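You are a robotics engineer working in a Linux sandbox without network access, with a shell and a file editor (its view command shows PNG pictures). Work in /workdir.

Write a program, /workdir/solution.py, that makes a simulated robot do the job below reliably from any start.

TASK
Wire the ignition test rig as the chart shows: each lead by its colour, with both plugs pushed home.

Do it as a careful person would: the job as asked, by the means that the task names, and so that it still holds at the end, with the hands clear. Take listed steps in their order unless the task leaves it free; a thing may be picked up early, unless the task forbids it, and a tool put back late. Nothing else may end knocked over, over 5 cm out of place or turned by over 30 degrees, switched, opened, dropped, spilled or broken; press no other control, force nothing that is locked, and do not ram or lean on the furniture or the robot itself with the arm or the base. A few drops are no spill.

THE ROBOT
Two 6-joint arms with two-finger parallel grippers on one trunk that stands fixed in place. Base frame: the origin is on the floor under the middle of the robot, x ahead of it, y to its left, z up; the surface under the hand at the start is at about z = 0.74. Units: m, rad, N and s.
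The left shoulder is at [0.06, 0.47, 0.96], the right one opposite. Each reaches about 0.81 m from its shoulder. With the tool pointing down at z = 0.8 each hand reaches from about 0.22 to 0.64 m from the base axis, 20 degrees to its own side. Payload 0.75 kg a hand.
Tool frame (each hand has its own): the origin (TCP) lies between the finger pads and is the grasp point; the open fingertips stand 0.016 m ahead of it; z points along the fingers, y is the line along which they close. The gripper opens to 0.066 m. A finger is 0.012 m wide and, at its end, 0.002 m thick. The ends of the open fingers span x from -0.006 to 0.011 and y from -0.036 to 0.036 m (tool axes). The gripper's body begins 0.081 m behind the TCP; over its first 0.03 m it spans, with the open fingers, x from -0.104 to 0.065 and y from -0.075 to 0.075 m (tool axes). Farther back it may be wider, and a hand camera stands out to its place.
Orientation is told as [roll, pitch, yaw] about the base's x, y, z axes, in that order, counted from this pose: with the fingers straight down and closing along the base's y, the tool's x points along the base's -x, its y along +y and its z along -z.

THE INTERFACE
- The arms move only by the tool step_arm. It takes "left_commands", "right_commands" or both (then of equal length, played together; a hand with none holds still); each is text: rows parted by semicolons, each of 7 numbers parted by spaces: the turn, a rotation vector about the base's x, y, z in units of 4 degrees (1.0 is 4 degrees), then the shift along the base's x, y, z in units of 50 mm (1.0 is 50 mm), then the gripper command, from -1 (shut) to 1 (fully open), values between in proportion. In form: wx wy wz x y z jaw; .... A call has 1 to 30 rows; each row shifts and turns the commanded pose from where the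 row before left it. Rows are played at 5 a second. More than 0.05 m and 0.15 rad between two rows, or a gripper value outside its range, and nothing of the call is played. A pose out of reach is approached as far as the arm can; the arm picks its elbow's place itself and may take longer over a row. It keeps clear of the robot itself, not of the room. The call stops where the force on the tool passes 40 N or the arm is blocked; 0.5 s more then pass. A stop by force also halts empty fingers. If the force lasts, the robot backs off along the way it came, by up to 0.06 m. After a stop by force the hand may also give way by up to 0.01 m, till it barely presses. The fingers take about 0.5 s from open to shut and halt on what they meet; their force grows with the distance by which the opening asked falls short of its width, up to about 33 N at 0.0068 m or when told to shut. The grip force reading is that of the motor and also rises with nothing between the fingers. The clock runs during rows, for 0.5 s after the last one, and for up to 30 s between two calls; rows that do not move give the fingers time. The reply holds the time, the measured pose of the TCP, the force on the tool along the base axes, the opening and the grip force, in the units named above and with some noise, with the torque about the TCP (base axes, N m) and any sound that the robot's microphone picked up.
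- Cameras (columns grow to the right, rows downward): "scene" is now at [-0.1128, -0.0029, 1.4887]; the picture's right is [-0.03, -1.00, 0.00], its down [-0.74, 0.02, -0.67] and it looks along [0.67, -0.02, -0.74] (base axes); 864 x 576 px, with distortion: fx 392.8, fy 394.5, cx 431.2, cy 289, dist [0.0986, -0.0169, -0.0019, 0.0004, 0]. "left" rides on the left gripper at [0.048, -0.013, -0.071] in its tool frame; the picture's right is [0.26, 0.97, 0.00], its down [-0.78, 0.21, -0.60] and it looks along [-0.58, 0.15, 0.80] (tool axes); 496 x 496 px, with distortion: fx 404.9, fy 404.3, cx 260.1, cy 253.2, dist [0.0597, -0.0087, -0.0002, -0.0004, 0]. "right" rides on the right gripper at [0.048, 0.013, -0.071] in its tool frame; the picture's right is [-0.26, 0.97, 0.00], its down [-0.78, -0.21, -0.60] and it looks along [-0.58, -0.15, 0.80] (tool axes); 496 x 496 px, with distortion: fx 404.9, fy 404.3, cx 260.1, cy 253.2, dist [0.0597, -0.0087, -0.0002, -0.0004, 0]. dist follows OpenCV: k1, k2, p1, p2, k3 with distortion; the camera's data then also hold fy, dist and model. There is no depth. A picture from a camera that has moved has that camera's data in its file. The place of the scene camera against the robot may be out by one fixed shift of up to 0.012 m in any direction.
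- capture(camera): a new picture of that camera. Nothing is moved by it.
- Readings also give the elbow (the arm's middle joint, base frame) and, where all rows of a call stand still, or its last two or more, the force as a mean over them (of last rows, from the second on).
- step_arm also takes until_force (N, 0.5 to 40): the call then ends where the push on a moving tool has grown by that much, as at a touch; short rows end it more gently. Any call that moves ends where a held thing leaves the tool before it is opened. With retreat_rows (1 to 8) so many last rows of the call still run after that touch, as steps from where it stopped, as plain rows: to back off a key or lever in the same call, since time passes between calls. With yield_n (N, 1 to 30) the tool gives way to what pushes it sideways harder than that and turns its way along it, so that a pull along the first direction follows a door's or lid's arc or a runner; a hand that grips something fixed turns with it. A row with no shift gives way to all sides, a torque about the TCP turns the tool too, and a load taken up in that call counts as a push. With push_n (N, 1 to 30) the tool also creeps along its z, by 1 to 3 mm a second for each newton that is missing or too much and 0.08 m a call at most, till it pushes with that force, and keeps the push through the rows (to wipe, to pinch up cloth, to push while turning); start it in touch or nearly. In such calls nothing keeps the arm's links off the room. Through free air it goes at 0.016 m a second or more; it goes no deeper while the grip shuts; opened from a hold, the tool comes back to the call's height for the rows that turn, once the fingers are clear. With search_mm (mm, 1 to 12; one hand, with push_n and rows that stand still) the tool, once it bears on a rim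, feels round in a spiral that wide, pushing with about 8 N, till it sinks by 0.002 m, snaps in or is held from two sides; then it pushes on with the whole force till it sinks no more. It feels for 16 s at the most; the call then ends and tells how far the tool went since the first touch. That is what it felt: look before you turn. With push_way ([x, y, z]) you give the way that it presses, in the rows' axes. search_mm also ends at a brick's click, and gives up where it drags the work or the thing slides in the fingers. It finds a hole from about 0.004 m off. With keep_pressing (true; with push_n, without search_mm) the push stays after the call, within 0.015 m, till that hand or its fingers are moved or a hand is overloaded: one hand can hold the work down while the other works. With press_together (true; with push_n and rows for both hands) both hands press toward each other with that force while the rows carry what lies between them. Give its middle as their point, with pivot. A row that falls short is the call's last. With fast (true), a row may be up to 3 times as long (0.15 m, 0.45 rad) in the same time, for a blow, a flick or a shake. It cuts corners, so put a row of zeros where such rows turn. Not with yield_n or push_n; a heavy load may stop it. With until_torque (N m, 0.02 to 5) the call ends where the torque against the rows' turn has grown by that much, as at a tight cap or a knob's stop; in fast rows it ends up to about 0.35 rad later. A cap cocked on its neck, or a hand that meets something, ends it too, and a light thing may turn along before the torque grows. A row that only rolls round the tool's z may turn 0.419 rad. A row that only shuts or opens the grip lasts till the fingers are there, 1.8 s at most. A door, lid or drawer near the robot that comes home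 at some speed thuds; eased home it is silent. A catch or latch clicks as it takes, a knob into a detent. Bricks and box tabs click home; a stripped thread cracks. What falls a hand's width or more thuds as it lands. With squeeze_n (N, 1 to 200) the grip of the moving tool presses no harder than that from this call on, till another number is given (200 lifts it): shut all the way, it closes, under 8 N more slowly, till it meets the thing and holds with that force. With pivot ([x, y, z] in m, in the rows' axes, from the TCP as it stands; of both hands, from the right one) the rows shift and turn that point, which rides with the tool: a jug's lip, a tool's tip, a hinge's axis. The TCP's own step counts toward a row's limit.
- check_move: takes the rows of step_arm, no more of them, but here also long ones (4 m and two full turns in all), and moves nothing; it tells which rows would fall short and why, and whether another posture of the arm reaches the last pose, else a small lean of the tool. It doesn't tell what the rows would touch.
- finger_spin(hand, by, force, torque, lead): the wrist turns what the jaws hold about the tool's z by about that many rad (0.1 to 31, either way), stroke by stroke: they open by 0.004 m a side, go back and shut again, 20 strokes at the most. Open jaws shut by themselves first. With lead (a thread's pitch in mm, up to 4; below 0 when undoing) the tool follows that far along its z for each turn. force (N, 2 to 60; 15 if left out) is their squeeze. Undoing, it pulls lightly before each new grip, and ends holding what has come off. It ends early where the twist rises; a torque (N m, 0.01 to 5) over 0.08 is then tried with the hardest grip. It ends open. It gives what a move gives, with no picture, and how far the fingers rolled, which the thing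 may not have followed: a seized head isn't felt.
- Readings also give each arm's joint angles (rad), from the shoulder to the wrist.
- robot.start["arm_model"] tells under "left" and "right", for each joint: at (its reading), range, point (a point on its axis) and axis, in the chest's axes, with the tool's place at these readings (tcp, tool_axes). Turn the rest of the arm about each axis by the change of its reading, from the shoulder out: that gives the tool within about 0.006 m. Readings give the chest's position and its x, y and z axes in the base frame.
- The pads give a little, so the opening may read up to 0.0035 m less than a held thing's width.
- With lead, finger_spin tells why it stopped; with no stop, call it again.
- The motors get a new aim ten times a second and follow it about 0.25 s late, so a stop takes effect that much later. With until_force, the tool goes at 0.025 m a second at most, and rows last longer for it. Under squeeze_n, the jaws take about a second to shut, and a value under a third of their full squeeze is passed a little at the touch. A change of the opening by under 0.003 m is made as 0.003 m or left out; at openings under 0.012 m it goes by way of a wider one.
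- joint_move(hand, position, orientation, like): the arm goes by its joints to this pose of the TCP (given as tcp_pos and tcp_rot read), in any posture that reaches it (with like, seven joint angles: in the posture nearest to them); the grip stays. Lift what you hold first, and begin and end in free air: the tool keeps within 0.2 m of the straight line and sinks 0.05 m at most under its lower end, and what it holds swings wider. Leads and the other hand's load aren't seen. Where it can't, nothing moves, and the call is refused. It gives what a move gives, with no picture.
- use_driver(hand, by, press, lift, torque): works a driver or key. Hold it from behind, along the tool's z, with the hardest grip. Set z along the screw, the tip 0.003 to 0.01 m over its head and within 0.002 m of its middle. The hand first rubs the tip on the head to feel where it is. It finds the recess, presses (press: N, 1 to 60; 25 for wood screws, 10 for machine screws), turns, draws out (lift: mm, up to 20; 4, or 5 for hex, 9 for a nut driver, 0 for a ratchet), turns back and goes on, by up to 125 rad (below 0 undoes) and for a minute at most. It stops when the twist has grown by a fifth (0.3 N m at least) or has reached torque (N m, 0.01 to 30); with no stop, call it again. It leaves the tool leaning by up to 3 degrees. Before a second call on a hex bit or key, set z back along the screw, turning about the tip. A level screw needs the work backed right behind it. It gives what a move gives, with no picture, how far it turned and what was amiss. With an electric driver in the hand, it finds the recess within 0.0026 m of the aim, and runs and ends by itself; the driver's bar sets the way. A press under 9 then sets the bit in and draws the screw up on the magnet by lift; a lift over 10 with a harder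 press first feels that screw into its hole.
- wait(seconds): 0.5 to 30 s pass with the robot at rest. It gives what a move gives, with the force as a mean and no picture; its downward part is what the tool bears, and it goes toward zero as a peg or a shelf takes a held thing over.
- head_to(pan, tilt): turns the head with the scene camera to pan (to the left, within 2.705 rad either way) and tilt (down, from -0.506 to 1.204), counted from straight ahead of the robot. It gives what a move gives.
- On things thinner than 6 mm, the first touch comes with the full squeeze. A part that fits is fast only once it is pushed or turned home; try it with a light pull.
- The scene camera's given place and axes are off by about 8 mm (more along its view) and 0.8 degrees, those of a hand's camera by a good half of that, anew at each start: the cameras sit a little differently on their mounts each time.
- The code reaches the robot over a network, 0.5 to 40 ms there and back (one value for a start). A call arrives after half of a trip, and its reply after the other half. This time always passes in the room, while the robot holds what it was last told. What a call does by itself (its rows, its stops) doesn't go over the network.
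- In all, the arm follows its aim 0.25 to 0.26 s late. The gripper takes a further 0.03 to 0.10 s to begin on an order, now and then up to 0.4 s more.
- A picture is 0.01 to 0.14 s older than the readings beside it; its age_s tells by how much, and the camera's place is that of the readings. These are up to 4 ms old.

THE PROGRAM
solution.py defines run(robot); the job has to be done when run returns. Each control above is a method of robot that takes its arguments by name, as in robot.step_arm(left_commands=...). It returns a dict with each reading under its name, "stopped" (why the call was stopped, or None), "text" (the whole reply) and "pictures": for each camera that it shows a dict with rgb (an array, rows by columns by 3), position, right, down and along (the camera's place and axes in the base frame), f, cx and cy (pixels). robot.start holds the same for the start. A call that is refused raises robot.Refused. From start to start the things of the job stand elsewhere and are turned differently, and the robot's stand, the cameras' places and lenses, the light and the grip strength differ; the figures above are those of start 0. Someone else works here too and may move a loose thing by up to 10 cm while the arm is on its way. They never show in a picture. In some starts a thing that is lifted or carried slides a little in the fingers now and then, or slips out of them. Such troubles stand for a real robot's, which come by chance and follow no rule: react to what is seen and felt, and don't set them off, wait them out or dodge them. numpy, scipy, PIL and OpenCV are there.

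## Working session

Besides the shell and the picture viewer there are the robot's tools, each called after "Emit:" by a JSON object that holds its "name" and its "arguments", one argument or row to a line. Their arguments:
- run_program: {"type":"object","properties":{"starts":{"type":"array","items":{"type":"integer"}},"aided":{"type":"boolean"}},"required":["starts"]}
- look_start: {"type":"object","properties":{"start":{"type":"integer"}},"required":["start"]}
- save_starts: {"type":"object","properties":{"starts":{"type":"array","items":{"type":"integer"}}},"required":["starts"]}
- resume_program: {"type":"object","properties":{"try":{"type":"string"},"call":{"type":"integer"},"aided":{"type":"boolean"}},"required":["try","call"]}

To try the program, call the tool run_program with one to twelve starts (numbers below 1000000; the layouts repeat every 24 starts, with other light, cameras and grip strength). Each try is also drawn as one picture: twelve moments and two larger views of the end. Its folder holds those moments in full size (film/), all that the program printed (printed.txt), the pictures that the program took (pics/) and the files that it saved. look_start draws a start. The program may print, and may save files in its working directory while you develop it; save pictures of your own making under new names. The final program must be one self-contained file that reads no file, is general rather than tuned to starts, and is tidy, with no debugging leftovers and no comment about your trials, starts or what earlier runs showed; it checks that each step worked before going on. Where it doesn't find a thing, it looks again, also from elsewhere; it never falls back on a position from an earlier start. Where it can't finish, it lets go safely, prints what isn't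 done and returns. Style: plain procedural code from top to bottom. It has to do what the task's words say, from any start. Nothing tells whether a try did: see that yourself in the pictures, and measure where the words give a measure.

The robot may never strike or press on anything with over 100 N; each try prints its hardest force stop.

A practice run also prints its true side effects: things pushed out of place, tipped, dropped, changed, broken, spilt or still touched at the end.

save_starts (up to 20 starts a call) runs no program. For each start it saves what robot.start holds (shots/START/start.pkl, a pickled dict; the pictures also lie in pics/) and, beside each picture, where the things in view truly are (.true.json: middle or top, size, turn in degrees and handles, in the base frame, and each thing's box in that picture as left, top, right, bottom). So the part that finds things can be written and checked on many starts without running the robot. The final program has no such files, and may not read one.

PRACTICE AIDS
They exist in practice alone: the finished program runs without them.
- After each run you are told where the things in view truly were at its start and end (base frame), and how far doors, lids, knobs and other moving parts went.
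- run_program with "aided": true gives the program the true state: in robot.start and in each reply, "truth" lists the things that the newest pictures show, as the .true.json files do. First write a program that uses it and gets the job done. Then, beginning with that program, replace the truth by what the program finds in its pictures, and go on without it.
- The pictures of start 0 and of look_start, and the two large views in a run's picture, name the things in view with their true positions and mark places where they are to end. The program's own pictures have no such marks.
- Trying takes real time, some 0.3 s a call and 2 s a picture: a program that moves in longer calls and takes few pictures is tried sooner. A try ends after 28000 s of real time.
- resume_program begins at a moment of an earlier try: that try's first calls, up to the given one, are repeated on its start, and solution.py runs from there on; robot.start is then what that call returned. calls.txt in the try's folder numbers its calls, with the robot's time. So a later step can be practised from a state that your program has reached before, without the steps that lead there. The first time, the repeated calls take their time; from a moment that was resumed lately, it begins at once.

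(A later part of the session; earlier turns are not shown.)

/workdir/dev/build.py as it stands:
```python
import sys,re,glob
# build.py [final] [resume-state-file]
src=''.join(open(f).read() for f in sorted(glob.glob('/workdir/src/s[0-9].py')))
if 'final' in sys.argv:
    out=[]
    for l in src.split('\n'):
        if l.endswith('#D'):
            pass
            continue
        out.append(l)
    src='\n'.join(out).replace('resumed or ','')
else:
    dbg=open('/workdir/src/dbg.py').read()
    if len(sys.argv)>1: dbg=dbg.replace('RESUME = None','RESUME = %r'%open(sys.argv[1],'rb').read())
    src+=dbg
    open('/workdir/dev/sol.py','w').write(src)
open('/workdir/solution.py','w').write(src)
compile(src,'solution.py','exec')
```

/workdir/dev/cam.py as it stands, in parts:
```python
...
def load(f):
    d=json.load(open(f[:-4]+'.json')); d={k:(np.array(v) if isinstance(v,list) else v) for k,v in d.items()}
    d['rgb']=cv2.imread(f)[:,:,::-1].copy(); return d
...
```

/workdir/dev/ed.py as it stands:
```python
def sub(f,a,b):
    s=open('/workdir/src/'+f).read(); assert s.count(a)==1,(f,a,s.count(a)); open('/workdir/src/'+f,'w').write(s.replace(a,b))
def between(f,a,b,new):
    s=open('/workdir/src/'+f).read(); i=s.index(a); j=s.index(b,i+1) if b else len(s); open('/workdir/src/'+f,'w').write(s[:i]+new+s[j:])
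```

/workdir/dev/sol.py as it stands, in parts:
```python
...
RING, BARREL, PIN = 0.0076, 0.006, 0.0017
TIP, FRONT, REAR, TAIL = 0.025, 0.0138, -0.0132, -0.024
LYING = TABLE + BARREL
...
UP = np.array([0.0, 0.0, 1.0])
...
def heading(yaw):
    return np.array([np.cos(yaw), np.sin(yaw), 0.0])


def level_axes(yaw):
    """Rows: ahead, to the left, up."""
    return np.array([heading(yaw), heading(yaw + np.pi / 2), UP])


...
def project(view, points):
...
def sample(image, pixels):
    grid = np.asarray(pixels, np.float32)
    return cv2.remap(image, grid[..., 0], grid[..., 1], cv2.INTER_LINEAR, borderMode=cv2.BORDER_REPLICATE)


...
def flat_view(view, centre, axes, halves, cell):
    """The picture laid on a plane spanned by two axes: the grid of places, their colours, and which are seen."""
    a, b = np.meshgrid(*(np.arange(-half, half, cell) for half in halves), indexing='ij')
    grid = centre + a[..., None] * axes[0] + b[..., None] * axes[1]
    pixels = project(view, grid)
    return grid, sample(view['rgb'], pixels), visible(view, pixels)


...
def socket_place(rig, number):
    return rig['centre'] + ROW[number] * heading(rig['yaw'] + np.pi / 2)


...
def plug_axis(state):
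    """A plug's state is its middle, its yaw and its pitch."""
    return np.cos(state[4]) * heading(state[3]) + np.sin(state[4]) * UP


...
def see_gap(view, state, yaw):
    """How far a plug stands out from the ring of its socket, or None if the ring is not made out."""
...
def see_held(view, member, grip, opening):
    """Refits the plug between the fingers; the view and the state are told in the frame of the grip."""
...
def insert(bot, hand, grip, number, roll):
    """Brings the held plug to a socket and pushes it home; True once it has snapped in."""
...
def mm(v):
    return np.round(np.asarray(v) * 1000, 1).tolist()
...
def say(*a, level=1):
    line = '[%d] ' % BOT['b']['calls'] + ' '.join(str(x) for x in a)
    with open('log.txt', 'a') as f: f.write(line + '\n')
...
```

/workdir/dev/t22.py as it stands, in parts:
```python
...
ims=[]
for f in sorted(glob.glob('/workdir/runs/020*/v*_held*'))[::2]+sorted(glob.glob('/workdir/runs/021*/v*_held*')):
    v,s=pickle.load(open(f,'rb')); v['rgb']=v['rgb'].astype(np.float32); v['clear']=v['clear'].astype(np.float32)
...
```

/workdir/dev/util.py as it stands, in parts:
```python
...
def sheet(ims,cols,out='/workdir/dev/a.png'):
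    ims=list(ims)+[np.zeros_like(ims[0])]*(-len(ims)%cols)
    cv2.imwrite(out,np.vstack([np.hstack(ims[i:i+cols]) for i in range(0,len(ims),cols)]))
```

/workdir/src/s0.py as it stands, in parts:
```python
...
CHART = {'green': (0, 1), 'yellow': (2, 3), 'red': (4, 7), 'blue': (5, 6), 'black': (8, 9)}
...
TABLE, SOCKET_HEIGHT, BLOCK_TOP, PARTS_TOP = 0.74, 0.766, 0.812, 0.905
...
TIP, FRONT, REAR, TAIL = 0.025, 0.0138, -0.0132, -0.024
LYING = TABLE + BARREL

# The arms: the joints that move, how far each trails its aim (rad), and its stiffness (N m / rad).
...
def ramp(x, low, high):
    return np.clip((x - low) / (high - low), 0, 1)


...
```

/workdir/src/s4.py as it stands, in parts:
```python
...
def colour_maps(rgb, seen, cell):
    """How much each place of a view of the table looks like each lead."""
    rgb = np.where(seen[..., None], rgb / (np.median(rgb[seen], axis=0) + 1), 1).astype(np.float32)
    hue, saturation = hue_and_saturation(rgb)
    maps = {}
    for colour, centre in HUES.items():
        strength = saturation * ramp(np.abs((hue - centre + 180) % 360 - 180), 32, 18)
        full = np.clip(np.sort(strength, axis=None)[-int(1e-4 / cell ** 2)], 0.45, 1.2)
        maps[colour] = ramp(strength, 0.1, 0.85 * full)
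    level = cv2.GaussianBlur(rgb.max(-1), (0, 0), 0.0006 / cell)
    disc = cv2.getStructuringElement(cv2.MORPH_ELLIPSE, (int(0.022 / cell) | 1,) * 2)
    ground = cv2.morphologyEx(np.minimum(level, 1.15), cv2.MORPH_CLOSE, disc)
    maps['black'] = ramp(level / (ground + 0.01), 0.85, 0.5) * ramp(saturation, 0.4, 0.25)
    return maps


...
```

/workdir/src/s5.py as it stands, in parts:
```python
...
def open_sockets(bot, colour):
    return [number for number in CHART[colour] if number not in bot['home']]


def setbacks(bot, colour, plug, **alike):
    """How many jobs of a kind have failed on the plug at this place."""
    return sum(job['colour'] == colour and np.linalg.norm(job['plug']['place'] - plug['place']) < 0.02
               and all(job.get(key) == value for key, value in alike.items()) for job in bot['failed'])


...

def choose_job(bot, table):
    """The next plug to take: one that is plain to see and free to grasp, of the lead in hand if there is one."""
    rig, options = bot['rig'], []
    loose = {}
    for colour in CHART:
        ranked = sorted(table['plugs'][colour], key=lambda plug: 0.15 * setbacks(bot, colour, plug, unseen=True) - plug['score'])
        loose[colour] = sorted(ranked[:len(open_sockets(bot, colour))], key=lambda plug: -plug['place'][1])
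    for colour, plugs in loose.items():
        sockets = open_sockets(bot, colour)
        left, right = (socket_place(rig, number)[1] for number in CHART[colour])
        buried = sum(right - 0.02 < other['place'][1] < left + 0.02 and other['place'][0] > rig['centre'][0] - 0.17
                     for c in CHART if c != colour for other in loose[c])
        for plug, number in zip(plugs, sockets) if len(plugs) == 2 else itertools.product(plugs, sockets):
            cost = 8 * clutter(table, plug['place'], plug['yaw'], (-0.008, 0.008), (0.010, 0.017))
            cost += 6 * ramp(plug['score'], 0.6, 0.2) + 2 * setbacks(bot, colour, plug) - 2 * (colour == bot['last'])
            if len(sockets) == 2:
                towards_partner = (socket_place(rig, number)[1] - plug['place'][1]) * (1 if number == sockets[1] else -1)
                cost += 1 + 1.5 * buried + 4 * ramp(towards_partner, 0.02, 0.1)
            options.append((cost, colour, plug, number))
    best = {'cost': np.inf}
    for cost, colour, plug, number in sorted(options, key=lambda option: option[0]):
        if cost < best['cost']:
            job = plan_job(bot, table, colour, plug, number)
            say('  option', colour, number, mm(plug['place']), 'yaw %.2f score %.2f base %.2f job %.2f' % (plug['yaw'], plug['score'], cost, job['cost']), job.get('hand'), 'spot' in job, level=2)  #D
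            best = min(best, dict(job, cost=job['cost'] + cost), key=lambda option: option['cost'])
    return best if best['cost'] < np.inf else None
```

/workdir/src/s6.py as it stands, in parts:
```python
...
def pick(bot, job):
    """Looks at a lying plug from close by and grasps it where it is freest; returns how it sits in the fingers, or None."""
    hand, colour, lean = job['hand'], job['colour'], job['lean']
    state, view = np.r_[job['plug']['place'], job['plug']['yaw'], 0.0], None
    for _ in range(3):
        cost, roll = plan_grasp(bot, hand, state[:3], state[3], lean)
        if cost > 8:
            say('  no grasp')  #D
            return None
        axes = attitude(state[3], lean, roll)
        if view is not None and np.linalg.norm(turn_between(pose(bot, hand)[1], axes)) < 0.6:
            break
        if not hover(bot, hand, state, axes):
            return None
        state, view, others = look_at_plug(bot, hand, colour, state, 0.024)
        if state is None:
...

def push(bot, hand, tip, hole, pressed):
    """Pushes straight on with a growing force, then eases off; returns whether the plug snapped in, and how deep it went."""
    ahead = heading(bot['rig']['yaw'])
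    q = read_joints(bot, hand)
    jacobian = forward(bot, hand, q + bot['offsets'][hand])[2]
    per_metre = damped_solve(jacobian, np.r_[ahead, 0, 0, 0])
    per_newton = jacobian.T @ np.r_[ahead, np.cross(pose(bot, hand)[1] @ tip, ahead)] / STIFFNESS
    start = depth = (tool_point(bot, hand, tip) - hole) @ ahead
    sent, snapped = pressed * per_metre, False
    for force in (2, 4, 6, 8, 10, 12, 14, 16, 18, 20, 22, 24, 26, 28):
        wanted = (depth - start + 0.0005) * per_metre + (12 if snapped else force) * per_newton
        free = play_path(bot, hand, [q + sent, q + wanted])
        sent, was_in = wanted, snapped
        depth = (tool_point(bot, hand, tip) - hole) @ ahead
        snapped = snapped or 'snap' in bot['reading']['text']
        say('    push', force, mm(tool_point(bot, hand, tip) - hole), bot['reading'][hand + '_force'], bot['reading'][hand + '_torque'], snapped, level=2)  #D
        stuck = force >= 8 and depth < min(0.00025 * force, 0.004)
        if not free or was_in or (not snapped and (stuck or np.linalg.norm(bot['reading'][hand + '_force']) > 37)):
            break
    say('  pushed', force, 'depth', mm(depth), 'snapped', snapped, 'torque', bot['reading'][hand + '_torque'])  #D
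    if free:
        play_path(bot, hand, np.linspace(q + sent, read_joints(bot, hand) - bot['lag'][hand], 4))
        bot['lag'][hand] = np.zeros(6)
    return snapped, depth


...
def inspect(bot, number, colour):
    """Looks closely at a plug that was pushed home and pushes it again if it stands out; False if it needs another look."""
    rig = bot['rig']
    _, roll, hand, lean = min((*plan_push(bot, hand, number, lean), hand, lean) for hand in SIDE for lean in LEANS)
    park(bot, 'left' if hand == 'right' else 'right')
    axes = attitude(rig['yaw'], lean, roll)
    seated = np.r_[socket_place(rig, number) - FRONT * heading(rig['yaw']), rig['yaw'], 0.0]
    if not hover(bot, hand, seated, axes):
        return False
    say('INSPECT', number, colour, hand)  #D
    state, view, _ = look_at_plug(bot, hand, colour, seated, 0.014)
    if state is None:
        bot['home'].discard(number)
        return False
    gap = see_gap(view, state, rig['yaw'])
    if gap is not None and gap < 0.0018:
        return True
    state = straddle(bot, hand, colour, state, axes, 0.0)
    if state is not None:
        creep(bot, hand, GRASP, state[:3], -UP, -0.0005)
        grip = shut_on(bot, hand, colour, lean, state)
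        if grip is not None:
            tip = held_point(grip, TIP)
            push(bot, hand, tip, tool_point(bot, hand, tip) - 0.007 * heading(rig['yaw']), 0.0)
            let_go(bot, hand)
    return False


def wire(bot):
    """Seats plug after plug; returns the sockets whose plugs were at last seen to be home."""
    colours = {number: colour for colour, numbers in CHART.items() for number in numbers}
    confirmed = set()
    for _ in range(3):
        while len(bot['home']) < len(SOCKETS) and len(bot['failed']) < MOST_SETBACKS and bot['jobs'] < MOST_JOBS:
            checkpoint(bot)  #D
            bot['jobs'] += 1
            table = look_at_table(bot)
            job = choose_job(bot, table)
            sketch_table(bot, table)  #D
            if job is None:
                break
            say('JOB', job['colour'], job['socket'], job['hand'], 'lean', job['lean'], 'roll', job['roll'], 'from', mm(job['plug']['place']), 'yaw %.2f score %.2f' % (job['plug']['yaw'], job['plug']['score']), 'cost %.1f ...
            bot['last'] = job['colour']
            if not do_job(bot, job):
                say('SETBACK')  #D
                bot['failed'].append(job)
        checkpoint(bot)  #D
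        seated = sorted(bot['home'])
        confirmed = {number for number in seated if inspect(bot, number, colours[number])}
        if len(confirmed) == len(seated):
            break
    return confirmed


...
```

View /workdir/dev/a.png

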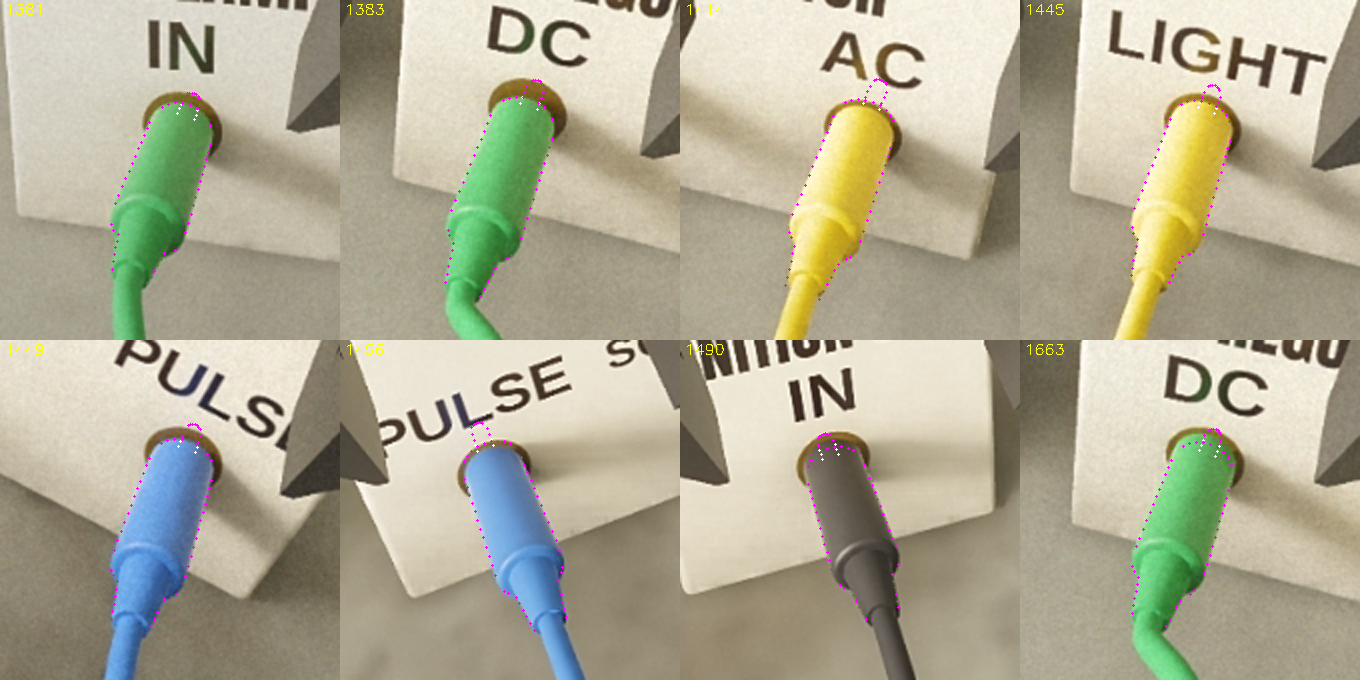

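```bash
cd /workdir/dev; cat > p5.py <<'EOF'
from ed import *
between('s4.py','def see_gap(','def see_held(','''def see_gap(view, state, yaw):
    """How far a plug stands out of its socket, by the crescent of brass above it; None if that is not made out."""
    axes, angles = level_axes(yaw), np.linspace(0.7, np.pi - 0.7, 13)
    spokes = np.outer(np.cos(angles), axes[1]) + np.outer(np.sin(angles), UP)

    def arcs(centres, radius, contrast):
        inside, outside = (sample(view['rgb'], project(view, centres[:, None] + (radius + step) * spokes)) for step in (-0.0005, 0.0005))
        return np.maximum(contrast(inside, outside), 0).mean(1)

    shifts = np.array(list(itertools.product(np.arange(-0.005, 0.016, 0.0002), np.arange(-0.002, 0.0021, 0.0004), [0])))
    centres = state[:3] + FRONT * plug_axis(state) + shifts @ axes
    rims = arcs(centres, RING, brass_to_white)
    gaps = np.arange(-0.0004, 0.012, 0.0002)
    noses = arcs(centres[rims.argmax()] - np.outer(gaps, axes[0]), BARREL - 0.0002, any_step)
    say('  gap', mm(gaps[noses.argmax()]), 'rim %.2f nose %.2f' % (rims.max(), noses.max()))  #D
    return gaps[noses.argmax()] if rims.max() > 0.3 and noses.max() > 0.1 else None


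''')
EOF
python3 p5.py; cd ..; python3 dev/build.py; cat > dev/t26.py <<'EOF'
import sys,pickle,glob,re; sys.path.insert(0,'/workdir/dev')
import sol; from sol import *
run=glob.glob('/workdir/runs/'+sys.argv[1]+'*')[0]
log=open(run+'/log.txt').read()
out={}
for m in re.finditer(r'\[(\d+)\] INSPECT (\d) (\w+)',log):
    n=int(m.group(1))+1
    v,s=pickle.load(open(glob.glob(f'{run}/v{n:04d}_plug*')[0],'rb')); v['rgb']=v['rgb'].astype(np.float32)
    sol.say=lambda *a,**k:out.setdefault(m.group(2)+m.group(3),[]).append(' '.join(map(str,a[1:])))
    see_gap(v,s,0.0)
for k in sorted(out): print(k,out[k])
EOF
python3 dev/t26.py 023
cat > dev/tv.py <<'EOF'
import sys,pickle,glob; sys.path.insert(0,'/workdir/dev')
import sol; from sol import *
from util import *
# tv.py run cols calls... : head views with candidates
run=glob.glob('/workdir/runs/'+sys.argv[1]+'*')[0]; ims=[]
col={'green':(0,255,0),'yellow':(0,255,255),'red':(0,0,255),'blue':(255,80,0),'black':(255,0,255)}
for n in sys.argv[3:]:
    v,plugs,rig,home,truth=pickle.load(open(f'{run}/t{int(n):04d}.pkl','rb')); v['rgb']=v['rgb'].astype(np.float32); v['clear']=np.ones(v['rgb'].shape[:2],np.float32)
    cell=0.00135; c=np.array([rig['centre'][0]-0.11,rig['centre'][1],LYING])
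    grid,rgb,_=flat_view(v,c,-np.eye(3),(0.16,0.45),cell)
    im=np.ascontiguousarray(np.clip(rgb[...,::-1]*225/np.percentile(rgb,97),0,255).astype(np.uint8))
    P=lambda p:(int((grid[0,0,1]-p[1])/cell),int((grid[0,0,0]-p[0])/cell))
    for k,l in plugs.items():
        for p in l[:3]:
            cv2.putText(im,'%d'%(100*p['score']),P(p['place']+0.034*heading(p['yaw'])+[-.004,.01,0]),0,0.35,col[k],1)
    cv2.putText(im,str(n),(4,14),0,0.5,(0,255,255),1); ims.append(im)
sheet(ims,int(sys.argv[2]))
EOF
ls runs/023*/t*.pkl; python3 dev/tv.py 023 2 1377 1524 1591 1656
```

```text
0green ['0.2 rim 0.73 nose 0.35', '0.2 rim 0.74 nose 0.36', '0.2 rim 0.74 nose 0.37']
1green ['2.8 rim 0.73 nose 0.46', '-0.4 rim 0.71 nose 0.24', '-0.4 rim 0.71 nose 0.25']
2yellow ['-0.4 rim 0.76 nose 0.22', '-0.4 rim 0.76 nose 0.24', '-0.4 rim 0.75 nose 0.26']
3yellow ['-0.4 rim 0.76 nose 0.38', '-0.4 rim 0.75 nose 0.41', '-0.4 rim 0.75 nose 0.28']
4red ['4.6 rim 0.66 nose 0.45', '-0.4 rim 0.74 nose 0.22', '-0.4 rim 0.73 nose 0.20']
5blue ['0.8 rim 0.66 nose 0.51', '0.8 rim 0.67 nose 0.50', '0.8 rim 0.66 nose 0.52']
6blue ['-0.4 rim 0.60 nose 0.32', '-0.4 rim 0.58 nose 0.30', '-0.4 rim 0.59 nose 0.32']
7red ['4.8 rim 0.67 nose 0.46', '-0.4 rim 0.73 nose 0.18', '-0.4 rim 0.73 nose 0.18']
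9black ['-0.2 rim 0.73 nose 0.23', '-0.4 rim 0.72 nose 0.24', '-0.4 rim 0.73 nose 0.23']
runs/023_start9/t1377.pkl
runs/023_start9/t1524.pkl
runs/023_start9/t1591.pkl
runs/023_start9/t1655.pkl
runs/023_start9/t1893.pklTraceback (most recent call last):
  File "/workdir/dev/tv.py", line 8, in <module>
    v,plugs,rig,home,truth=pickle.load(open(f'{run}/t{int(n):04d}.pkl','rb')); v['rgb']=v['rgb'].astype(np.float32); v['clear']=np.ones(v['rgb'].shape[:2],np.float32)
                                       ~~~~^^^^^^^^^^^^^^^^^^^^^^^^^^^^^^^^^
FileNotFoundError: [Errno 2] No such file or directory: '/workdir/runs/023_start9/t1656.pkl'
```

View /workdir/dev/a.png

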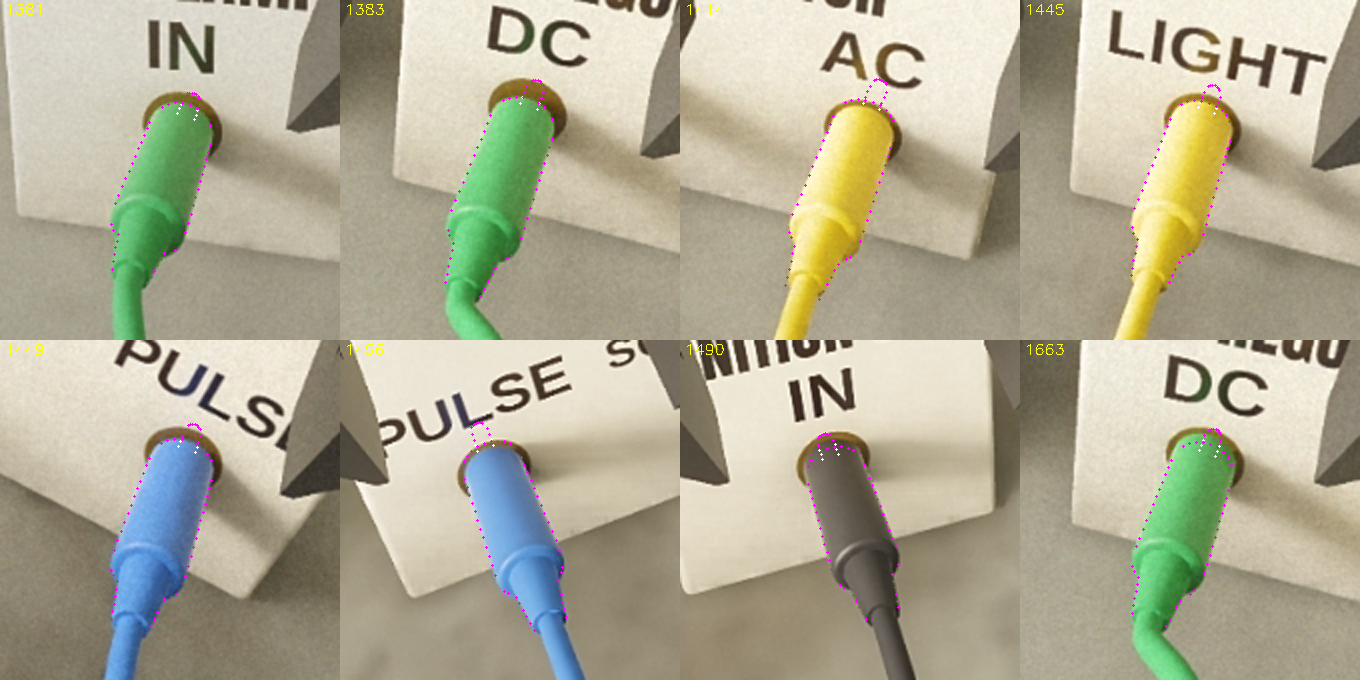

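```bash
cd /workdir; python3 dev/tv.py 023 2 1377 1524 1591 1655
```

```text
(no output)
```

View /workdir/dev/a.png

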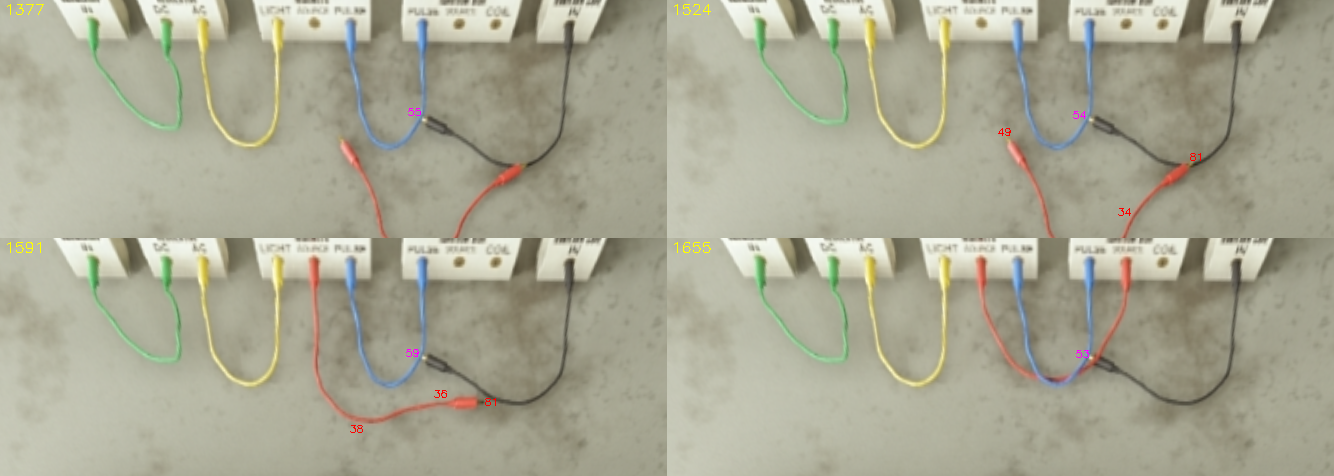

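```bash
cd /workdir/dev; cat > p6.py <<'EOF'
from ed import *
sub('s4.py',"BARREL - 0.0002, any_step","BARREL + 0.0003, any_step")
sub('s4.py',"gaps = np.arange(-0.0004, 0.012, 0.0002)","gaps = np.arange(0, 0.012, 0.0002)")
sub('s6.py',"gap < 0.0018","gap < 0.0009")
sub('s6.py',"def push(bot, hand, tip, hole, pressed):","def push(bot, hand, tip, hole, pressed, most=28):")
sub('s6.py',"for force in (2, 4, 6, 8, 10, 12, 14, 16, 18, 20, 22, 24, 26, 28):","for force in range(2, most + 1, 2):")
sub('s6.py',"0.007 * heading(rig['yaw']), 0.0)","0.007 * heading(rig['yaw']), 0.0, 22)")
sub('s0.py',"LYING = TABLE + BARREL","LYING = TABLE + BARREL\nLONGEST_LEAD = 0.36")
sub('s4.py',"* ramp(saturation, 0.4, 0.25)\n","* ramp(saturation, 0.4, 0.25) * ramp(ground, 0.45, 0.65)\n")
between('s5.py','def choose_job(',"    for colour, plugs in loose.items():",'''def loose_plugs(bot, table, colour):
    """The likeliest places of a lead's loose plugs, from left to right."""
    def merit(plugs):
        ends = [plug['place'] for plug in plugs] + [socket_place(bot['rig'], number) for number in CHART[colour] if number in bot['home']]
        return (sum(plug['score'] - 0.15 * setbacks(bot, colour, plug, unseen=True) for plug in plugs)
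                - (np.linalg.norm(ends[0] - ends[-1]) > LONGEST_LEAD))

    plugs = table['plugs'][colour]
    choices = itertools.combinations(plugs, min(len(plugs), len(open_sockets(bot, colour))))
    return sorted(max(choices, key=merit), key=lambda plug: -plug['place'][1]) if plugs else []


def choose_job(bot, table):
    """The next plug to take: one that is plain to see and free to grasp, of the lead in hand if there is one."""
    rig, options = bot['rig'], []
    loose = {colour: loose_plugs(bot, table, colour) for colour in CHART}
''')
sub('s5.py',"""            best = min(best, dict(job, cost=job['cost'] + cost), key=lambda option: option['cost'])
""","""            best = min(best, dict(job, cost=job['cost'] + cost), key=lambda option: option['cost'])
            if job['cost'] == np.inf:
                bot['failed'].append(dict(job, unseen=True))
""")
sub('s6.py',"""            if job is None:
                break
""","""            if job is None:
                continue
""")
EOF
python3 p6.py; cd ..; python3 dev/build.py; python3 dev/t26.py 023 | cut -c1-60; cat > dev/res.sh <<'EOF'
#!/bin/bash
# res.sh run-prefix : short account of each try
for d in /workdir/runs/$1*; do echo "== $(basename $d)"; grep -E "JOB|SETBACK|STOP|pushed|INSPECT|gap |no grasp|plug merit|shut|touched \[" $d/log.txt | python3 -c "
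import sys,re
out=[];insp=[]
for l in sys.stdin:
    n=l.split(']')[0][1:]; w=l.split()
    if 'JOB' in l: out.append('\n %s %s%s%s%s'%(n,w[2][:3],w[3],w[4][0],' relay' if 'relay' in l else ''))
    elif 'INSPECT' in l: out.append(('\n %s I'%n if not out[-1].startswith((' g','\n %s I'%n)) and ' I' not in ''.join(out[-3:]) else ' I')+w[2])
    elif ' gap ' in l: out.append(' g%s'%w[2] if float(w[2])>0.5 else '')
    elif 'merit' in l: out.append(' m%s'%w[3] if float(w[3])<0.85 else '')
    elif 'shut' in l: out.append(' w%s'%w[2] if not 0.0095<float(w[2])<0.011 else '')
    elif 'touched' in l: out.append(' T')
    elif 'pushed' in l: out.append(' %s/%s%s'%(w[2],w[4],'*' if w[6]=='True' else ''))
    elif 'STOP' in l: out.append(' STOP@%s'%n)
    elif 'SETBACK' in l: out.append(' FAIL')
    elif 'no grasp' in l: out.append(' nograsp')
print(''.join(out).replace('\n',' |'))
"; done
EOF
chmod +x dev/res.sh
```

```text
0green ['1.2 rim 0.73 nose 0.38', '1.2 rim 0.74 nose 0.39', 
1green ['3.6 rim 0.73 nose 0.46', '0.2 rim 0.71 nose 0.27', 
2yellow ['0.0 rim 0.76 nose 0.36', '0.0 rim 0.76 nose 0.37',
3yellow ['0.0 rim 0.76 nose 0.46', '0.0 rim 0.75 nose 0.43',
4red ['5.2 rim 0.66 nose 0.42', '0.0 rim 0.74 nose 0.26', '0
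5blue ['1.4 rim 0.66 nose 0.51', '1.4 rim 0.67 nose 0.51', '
6blue ['0.2 rim 0.60 nose 0.34', '0.0 rim 0.58 nose 0.32', '
7red ['5.4 rim 0.67 nose 0.45', '0.0 rim 0.73 nose 0.23', '0
9black ['0.4 rim 0.73 nose 0.22', '0.2 rim 0.72 nose 0.24', 
```

Emit:
{"name": "run_program", "arguments": {
  "starts": [24,33,12,7],
  "aided": true
}}

```text
start 24: the program ran to its end; ended at 1166 s after 1213 calls; force stops 1, the hardest at 48 N; side effects: none; picture: runs/024_start24/film.png
truly, at the start (base frame, m): green test lead middle [0.317, 0.142, 0.743]; green bullet plug middle [0.39, 0.201, 0.746], turned -74.0 degrees; green bullet plug middle [0.409, 0.133, 0.746], turned -74.0 degrees; yellow test lead middle [0.284, 0.265, 0.743]; yellow bullet plug middle [0.36, 0.32, 0.746], turned -76.0 degrees; yellow bullet plug middle [0.376, 0.252, 0.746], turned -76.0 degrees; red test lead middle [0.319, -0.268, 0.743]; red bullet plug middle [0.4, -0.205, 0.746], turned -72.0 degrees; red bullet plug middle [0.422, -0.272, 0.746], turned -72.0 degrees; blue test lead middle [0.35, 0.032, 0.743]; blue bullet plug middle [0.424, 0.089, 0.746], turned -74.0 degrees; blue bullet plug middle [0.443, 0.021, 0.746], turned -74.0 degrees; black test lead middle [0.299, -0.087, 0.743]; black bullet plug middle [0.382, -0.046, 0.746], turned -86.0 degrees; black bullet plug middle [0.387, -0.116, 0.746], turned -86.0 degrees
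truly, at the end (base frame, m): green test lead middle [0.412, 0.271, 0.756]; green bullet plug middle [0.497, 0.32, 0.766], turned -90.0 degrees; green bullet plug middle [0.497, 0.224, 0.766], turned -91.0 degrees; yellow test lead middle [0.433, 0.162, 0.764]; yellow bullet plug middle [0.497, 0.176, 0.766], turned -91.0 degrees; yellow bullet plug middle [0.497, 0.078, 0.766], turned -91.0 degrees; red test lead middle [0.411, -0.065, 0.754]; red bullet plug middle [0.497, 0.03, 0.766], turned -89.0 degrees; red bullet plug middle [0.497, -0.16, 0.766], turned -91.0 degrees; blue test lead middle [0.416, -0.087, 0.767]; blue bullet plug middle [0.496, -0.018, 0.766], turned -89.0 degrees; blue bullet plug middle [0.496, -0.112, 0.766], turned -89.0 degrees; black test lead middle [0.475, -0.285, 0.8]; black bullet plug middle [0.497, -0.208, 0.766], turned -90.0 degrees; black bullet plug middle [0.497, -0.305, 0.766], turned 90.0 degrees
All five leads are wired and every plug is home.
jobs 20 failed 8 calls 1213

start 33: the program ran to its end; ended at 1341 s after 1343 calls; force stops 1, the hardest at 40 N; side effects: none; picture: runs/024_start33/film.png
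truly, at the start (base frame, m): green test lead middle [0.403, 0.233, 0.744]; green bullet plug middle [0.491, 0.267, 0.746], turned -89.0 degrees; green bullet plug middle [0.488, 0.2, 0.746], turned -89.0 degrees; yellow test lead middle [0.424, 0.264, 0.743]; yellow bullet plug middle [0.504, 0.307, 0.746], turned -86.0 degrees; yellow bullet plug middle [0.516, 0.234, 0.746], turned -90.0 degrees; red test lead middle [0.305, -0.25, 0.743]; red bullet plug middle [0.39, -0.193, 0.746], turned -76.0 degrees; red bullet plug middle [0.407, -0.261, 0.746], turned -76.0 degrees; blue test lead middle [0.377, 0.101, 0.743]; blue bullet plug middle [0.467, 0.125, 0.746], turned -97.0 degrees; blue bullet plug middle [0.459, 0.055, 0.746], turned -97.0 degrees; black test lead middle [0.326, -0.014, 0.743]; black bullet plug middle [0.419, -0.002, 0.746], turned -105.0 degrees; black bullet plug middle [0.401, -0.07, 0.746], turned -105.0 degrees
truly, at the end (base frame, m): green test lead middle [0.465, 0.309, 0.751]; green bullet plug middle [0.547, 0.37, 0.766], turned -89.0 degrees; green bullet plug middle [0.539, 0.22, 0.747], turned -126.0 degrees; yellow test lead middle [0.462, 0.176, 0.759]; yellow bullet plug middle [0.547, 0.226, 0.766], turned -89.0 degrees; yellow bullet plug middle [0.546, 0.128, 0.766], turned -90.0 degrees; red test lead middle [0.462, -0.013, 0.754]; red bullet plug middle [0.547, 0.08, 0.766], turned -90.0 degrees; red bullet plug middle [0.547, -0.11, 0.766], turned -91.0 degrees; blue test lead middle [0.462, -0.017, 0.758]; blue bullet plug middle [0.547, 0.032, 0.766], turned -90.0 degrees; blue bullet plug middle [0.546, -0.062, 0.766], turned -90.0 degrees; black test lead middle [0.462, -0.206, 0.757]; black bullet plug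 middle [0.547, -0.158, 0.766], turned -90.0 degrees; black bullet plug middle [0.547, -0.255, 0.766], turned -90.0 degrees
Not done: green lead to regulator DC
jobs 27 failed 16 calls 1343

start 12: the program ran to its end; ended at 2000 s after 2186 calls; force stops 10, the hardest at 45 N; side effects: none; picture: runs/024_start12/film.png
truly, at the start (base frame, m): green test lead middle [0.269, -0.001, 0.743]; green bullet plug middle [0.359, 0.025, 0.746], turned -96.0 degrees; green bullet plug middle [0.352, -0.044, 0.746], turned -96.0 degrees; yellow test lead middle [0.273, 0.204, 0.743]; yellow bullet plug middle [0.355, 0.248, 0.746], turned -84.0 degrees; yellow bullet plug middle [0.362, 0.179, 0.746], turned -84.0 degrees; red test lead middle [0.257, -0.286, 0.743]; red bullet plug middle [0.359, -0.299, 0.746], turned -118.0 degrees; red bullet plug middle [0.327, -0.362, 0.746], turned -118.0 degrees; blue test lead middle [0.302, -0.167, 0.743]; blue bullet plug middle [0.354, -0.087, 0.746], turned -59.0 degrees; blue bullet plug middle [0.406, -0.181, 0.746], turned -81.0 degrees; black test lead middle [0.296, -0.181, 0.744]; black bullet plug middle [0.382, -0.145, 0.746], turned -90.0 degrees; black bullet plug middle [0.382, -0.215, 0.746], turned -90.0 degrees
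truly, at the end (base frame, m): green test lead middle [0.361, 0.218, 0.757]; green bullet plug middle [0.443, 0.27, 0.766], turned -90.0 degrees; green bullet plug middle [0.447, 0.174, 0.766], turned -90.0 degrees; yellow test lead middle [0.323, 0.217, 0.755]; yellow bullet plug middle [0.388, 0.189, 0.746], turned -126.0 degrees; yellow bullet plug middle [0.394, 0.145, 0.746], turned -107.0 degrees; red test lead middle [0.379, -0.144, 0.767]; red bullet plug middle [0.447, -0.02, 0.766], turned -90.0 degrees; red bullet plug middle [0.447, -0.21, 0.766], turned -90.0 degrees; blue test lead middle [0.363, -0.109, 0.754]; blue bullet plug middle [0.447, -0.068, 0.766], turned -90.0 degrees; blue bullet plug middle [0.447, -0.162, 0.766], turned -90.0 degrees; black test lead middle [0.363, -0.305, 0.753]; black bullet plug middle [0.447, -0.258, 0.766], turned -90.0 degrees; black bullet plug middle [0.447, -0.355, 0.766], turned -90.0 degrees
Not done: green lead to headlamp in; yellow lead to regulator AC; yellow lead to magneto light
jobs 25 failed 16 calls 2186

start 7: the program ran to its end; ended at 921 s after 979 calls; force stops 0; side effects: none; picture: runs/024_start7/film.png
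truly, at the start (base frame, m): green test lead middle [0.35, 0.19, 0.743]; green bullet plug middle [0.437, 0.223, 0.746], turned -92.0 degrees; green bullet plug middle [0.435, 0.153, 0.746], turned -91.0 degrees; yellow test lead middle [0.367, 0.314, 0.743]; yellow bullet plug middle [0.451, 0.356, 0.746], turned -86.0 degrees; yellow bullet plug middle [0.456, 0.286, 0.746], turned -86.0 degrees; red test lead middle [0.312, -0.166, 0.743]; red bullet plug middle [0.407, -0.129, 0.746], turned -89.0 degrees; red bullet plug middle [0.409, -0.199, 0.746], turned -88.0 degrees; blue test lead middle [0.365, 0.067, 0.743]; blue bullet plug middle [0.457, 0.052, 0.746], turned -121.0 degrees; blue bullet plug middle [0.421, -0.008, 0.746], turned -121.0 degrees; black test lead middle [0.364, -0.136, 0.744]; black bullet plug middle [0.445, -0.092, 0.746], turned -83.0 degrees; black bullet plug middle [0.453, -0.161, 0.746], turned -84.0 degrees
truly, at the end (base frame, m): green test lead middle [0.412, 0.27, 0.756]; green bullet plug middle [0.497, 0.32, 0.766], turned -89.0 degrees; green bullet plug middle [0.497, 0.224, 0.766], turned -90.0 degrees; yellow test lead middle [0.413, 0.131, 0.754]; yellow bullet plug middle [0.497, 0.176, 0.766], turned -90.0 degrees; yellow bullet plug middle [0.497, 0.078, 0.766], turned -90.0 degrees; red test lead middle [0.412, -0.066, 0.753]; red bullet plug middle [0.497, 0.03, 0.766], turned -90.0 degrees; red bullet plug middle [0.497, -0.16, 0.766], turned -91.0 degrees; blue test lead middle [0.429, -0.032, 0.767]; blue bullet plug middle [0.497, -0.018, 0.766], turned -90.0 degrees; blue bullet plug middle [0.497, -0.112, 0.766], turned -90.0 degrees; black test lead middle [0.415, -0.251, 0.754]; black bullet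 plug middle [0.497, -0.208, 0.767], turned -90.0 degrees; black bullet plug middle [0.497, -0.305, 0.766], turned -90.0 degrees
All five leads are wired and every plug is home.
jobs 12 failed 2 calls 979
```

```bash
cd /workdir; dev/res.sh 024
```

```text
== 024_start12
 | 37 yel3l T 22/12.1* | 102 yel2l T STOP@160 28/10.8 28/12.6* | 181 gre0l STOP@203 STOP@205 FAIL | 210 blu6r T 18/12.5* | 271 blu5r T 20/12.2* | 335 bla9r T 28/11.0 16/12.4* | 408 bla8r T 8/0.3 T 8/0.3 T 8/-0.1 T 8/0.1 FAIL | 568 bla8r T 8/0.1 T 8/1.2 T 8/0.3 T 8/-0.0 FAIL | 724 red4r T 20/12.2* | 788 red7r T 20/12.2* | 848 gre1l T 26/12.1* | 914 gre0l T 28/9.6 28/10.4 STOP@993 STOP@994 STOP@995 STOP@996 FAIL | 1001 gre0l m0.78 nograsp FAIL | 1009 gre0l w0.0073 T 8/0.2 T 8/0.4 T 8/0.6 T 8/1.1 FAIL | 1177 gre0l T 28/8.5 28/9.6 STOP@1252 STOP@1253 STOP@1254 STOP@1255 FAIL | 1260 gre0l m0.74 nograsp FAIL | 1268 bla8r m0.74 T 8/1.4 T 8/0.4 T 8/0.1 T 8/0.3 FAIL | 1436 bla8r T 28/7.1 28/7.7 FAIL | 1522 bla8r m0.73 T 8/0.2 T 8/0.9 T 8/0.2 T 8/0.4 FAIL | 1679 bla8r m0.74 T 8/0.0 T 8/-0.2 T 8/0.8 T 8/0.1 FAIL | 1834 gre0l m0.72 nograsp FAIL | 1840 gre0l nograsp FAIL | 1846 bla8r T 8/0.2 T 8/-0.1 T 8/0.1 T 8/-0.0 FAIL | 2009 bla8r T 26/12.3* | 2071 gre0l m0.67 nograsp FAIL | 2078 I1 I2 m0.33 I3 m0.35 I4 g1.2 STOP@2116 22/8.4 | 2122 I5 I6 I7 g1.4 22/8.5 | 2156 I8 m0.81 I9 g0.8 I1 I4 I5 I6 I7 I8 I9 g0.6
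== 024_start24
 | 37 bla9r T 8/1.1 T 22/11.8* | 127 bla8r T 28/10.7 26/12.9* | 206 blu6r T 24/12.3* | 269 blu5r T 18/12.1* | 334 yel3l T 16/12.1* | 399 yel2l m0.42 FAIL | 406 yel2l m0.45 FAIL | 414 yel2l m0.46 FAIL | 420 yel2l T 22/11.9* | 486 gre0l T 28/10.1 18/12.0* | 564 gre1l T 22/12.0* | 632 red4r STOP@655 STOP@658 FAIL | 664 red7r T 24/12.5* | 730 red4r T 20/12.4* | 796 I0 I1 I2 I3 I4 I5 I6 g1.8 22/10.4 | 844 I7 I8 m0.05 I9 m0.01 | 853 bla9r m0.58 FAIL | 862 bla9r m0.58 FAIL | 870 bla8r T 20/12.1* | 937 bla9r m0.76 m0.80 T 28/13.6 28/14.5 FAIL | 1030 bla9r T 28/8.4 28/8.6 FAIL | 1119 bla9r T 26/12.2* | 1184 I0 I1 I2 I3 I4 I5 I6 g0.6 I7 I8 I9
== 024_start33
 | 37 gre0l T 28/8.7 28/9.0 FAIL | 133 gre0l T 12/3.0 T 26/12.1* | 232 gre1l T STOP@295 28/7.8 28/8.4 FAIL | 329 gre1l T 28/7.7 28/8.6 FAIL | 425 gre1l T 20/11.8* | 489 yel3l T STOP@551 28/10.6 18/11.4* | 567 yel2l w0.0122 T 8/0.1 T 8/0.0 T 8/0.3 FAIL | 686 yel2l T 28/10.3 28/12.6* | 771 bla9r T 18/12.3* | 832 bla8r T 20/12.4* | 896 blu6r T 18/11.1* | 959 blu5l T STOP@1022 22/12.1* | 1028 red4r relay | 1071 red4l T 20/12.4* | 1137 red7r T 18/12.2* | 1203 I0 I1 m-0.09 I2 I3 I4 I5 I6 I7 I8 I9 | 1233 gre1l relay m0.37 FAIL | 1240 gre1l relay m0.50 FAIL | 1250 gre1l m0.38 FAIL | 1256 gre1l relay m0.60 FAIL | 1265 gre1l m0.54 FAIL | 1273 gre1l m0.49 FAIL | 1279 gre1l m0.39 FAIL | 1285 gre1l relay m0.50 FAIL | 1294 gre1l m0.47 FAIL | 1300 gre1l relay m0.60 FAIL | 1310 gre1l m0.47 FAIL | 1316 I0 I2 I3 I4 I5 I6 g0.6 I7 I8 I9
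== 024_start7
 | 37 blu6r T 20/12.0* | 104 blu5r T STOP@163 22/9.7 12/10.9* | 176 red7r T 20/12.1* | 236 red4r w0.0114 T 8/-0.4 T STOP@335 20/5.7 STOP@345 20/5.9 FAIL | 363 red4l w0.0 FAIL | 383 bla9r T 12/2.8 T 28/11.6* | 483 bla8r T 26/11.3* | 552 gre0l T 24/12.0* | 616 gre1l T 22/12.6* | 674 yel3l T 22/12.3* | 739 yel2l T 28/11.8* | 800 red4r T 14/11.9* | 863 I0 I1 I2 I3 I4 I5 g1.2 STOP@903 22/8.2 | 909 I6 g2.6 22/10.6 | 940 I7 I8 I9 m0.81 I0 I1 I2 I3 I4 I5 I6 I7 I8 I9
```

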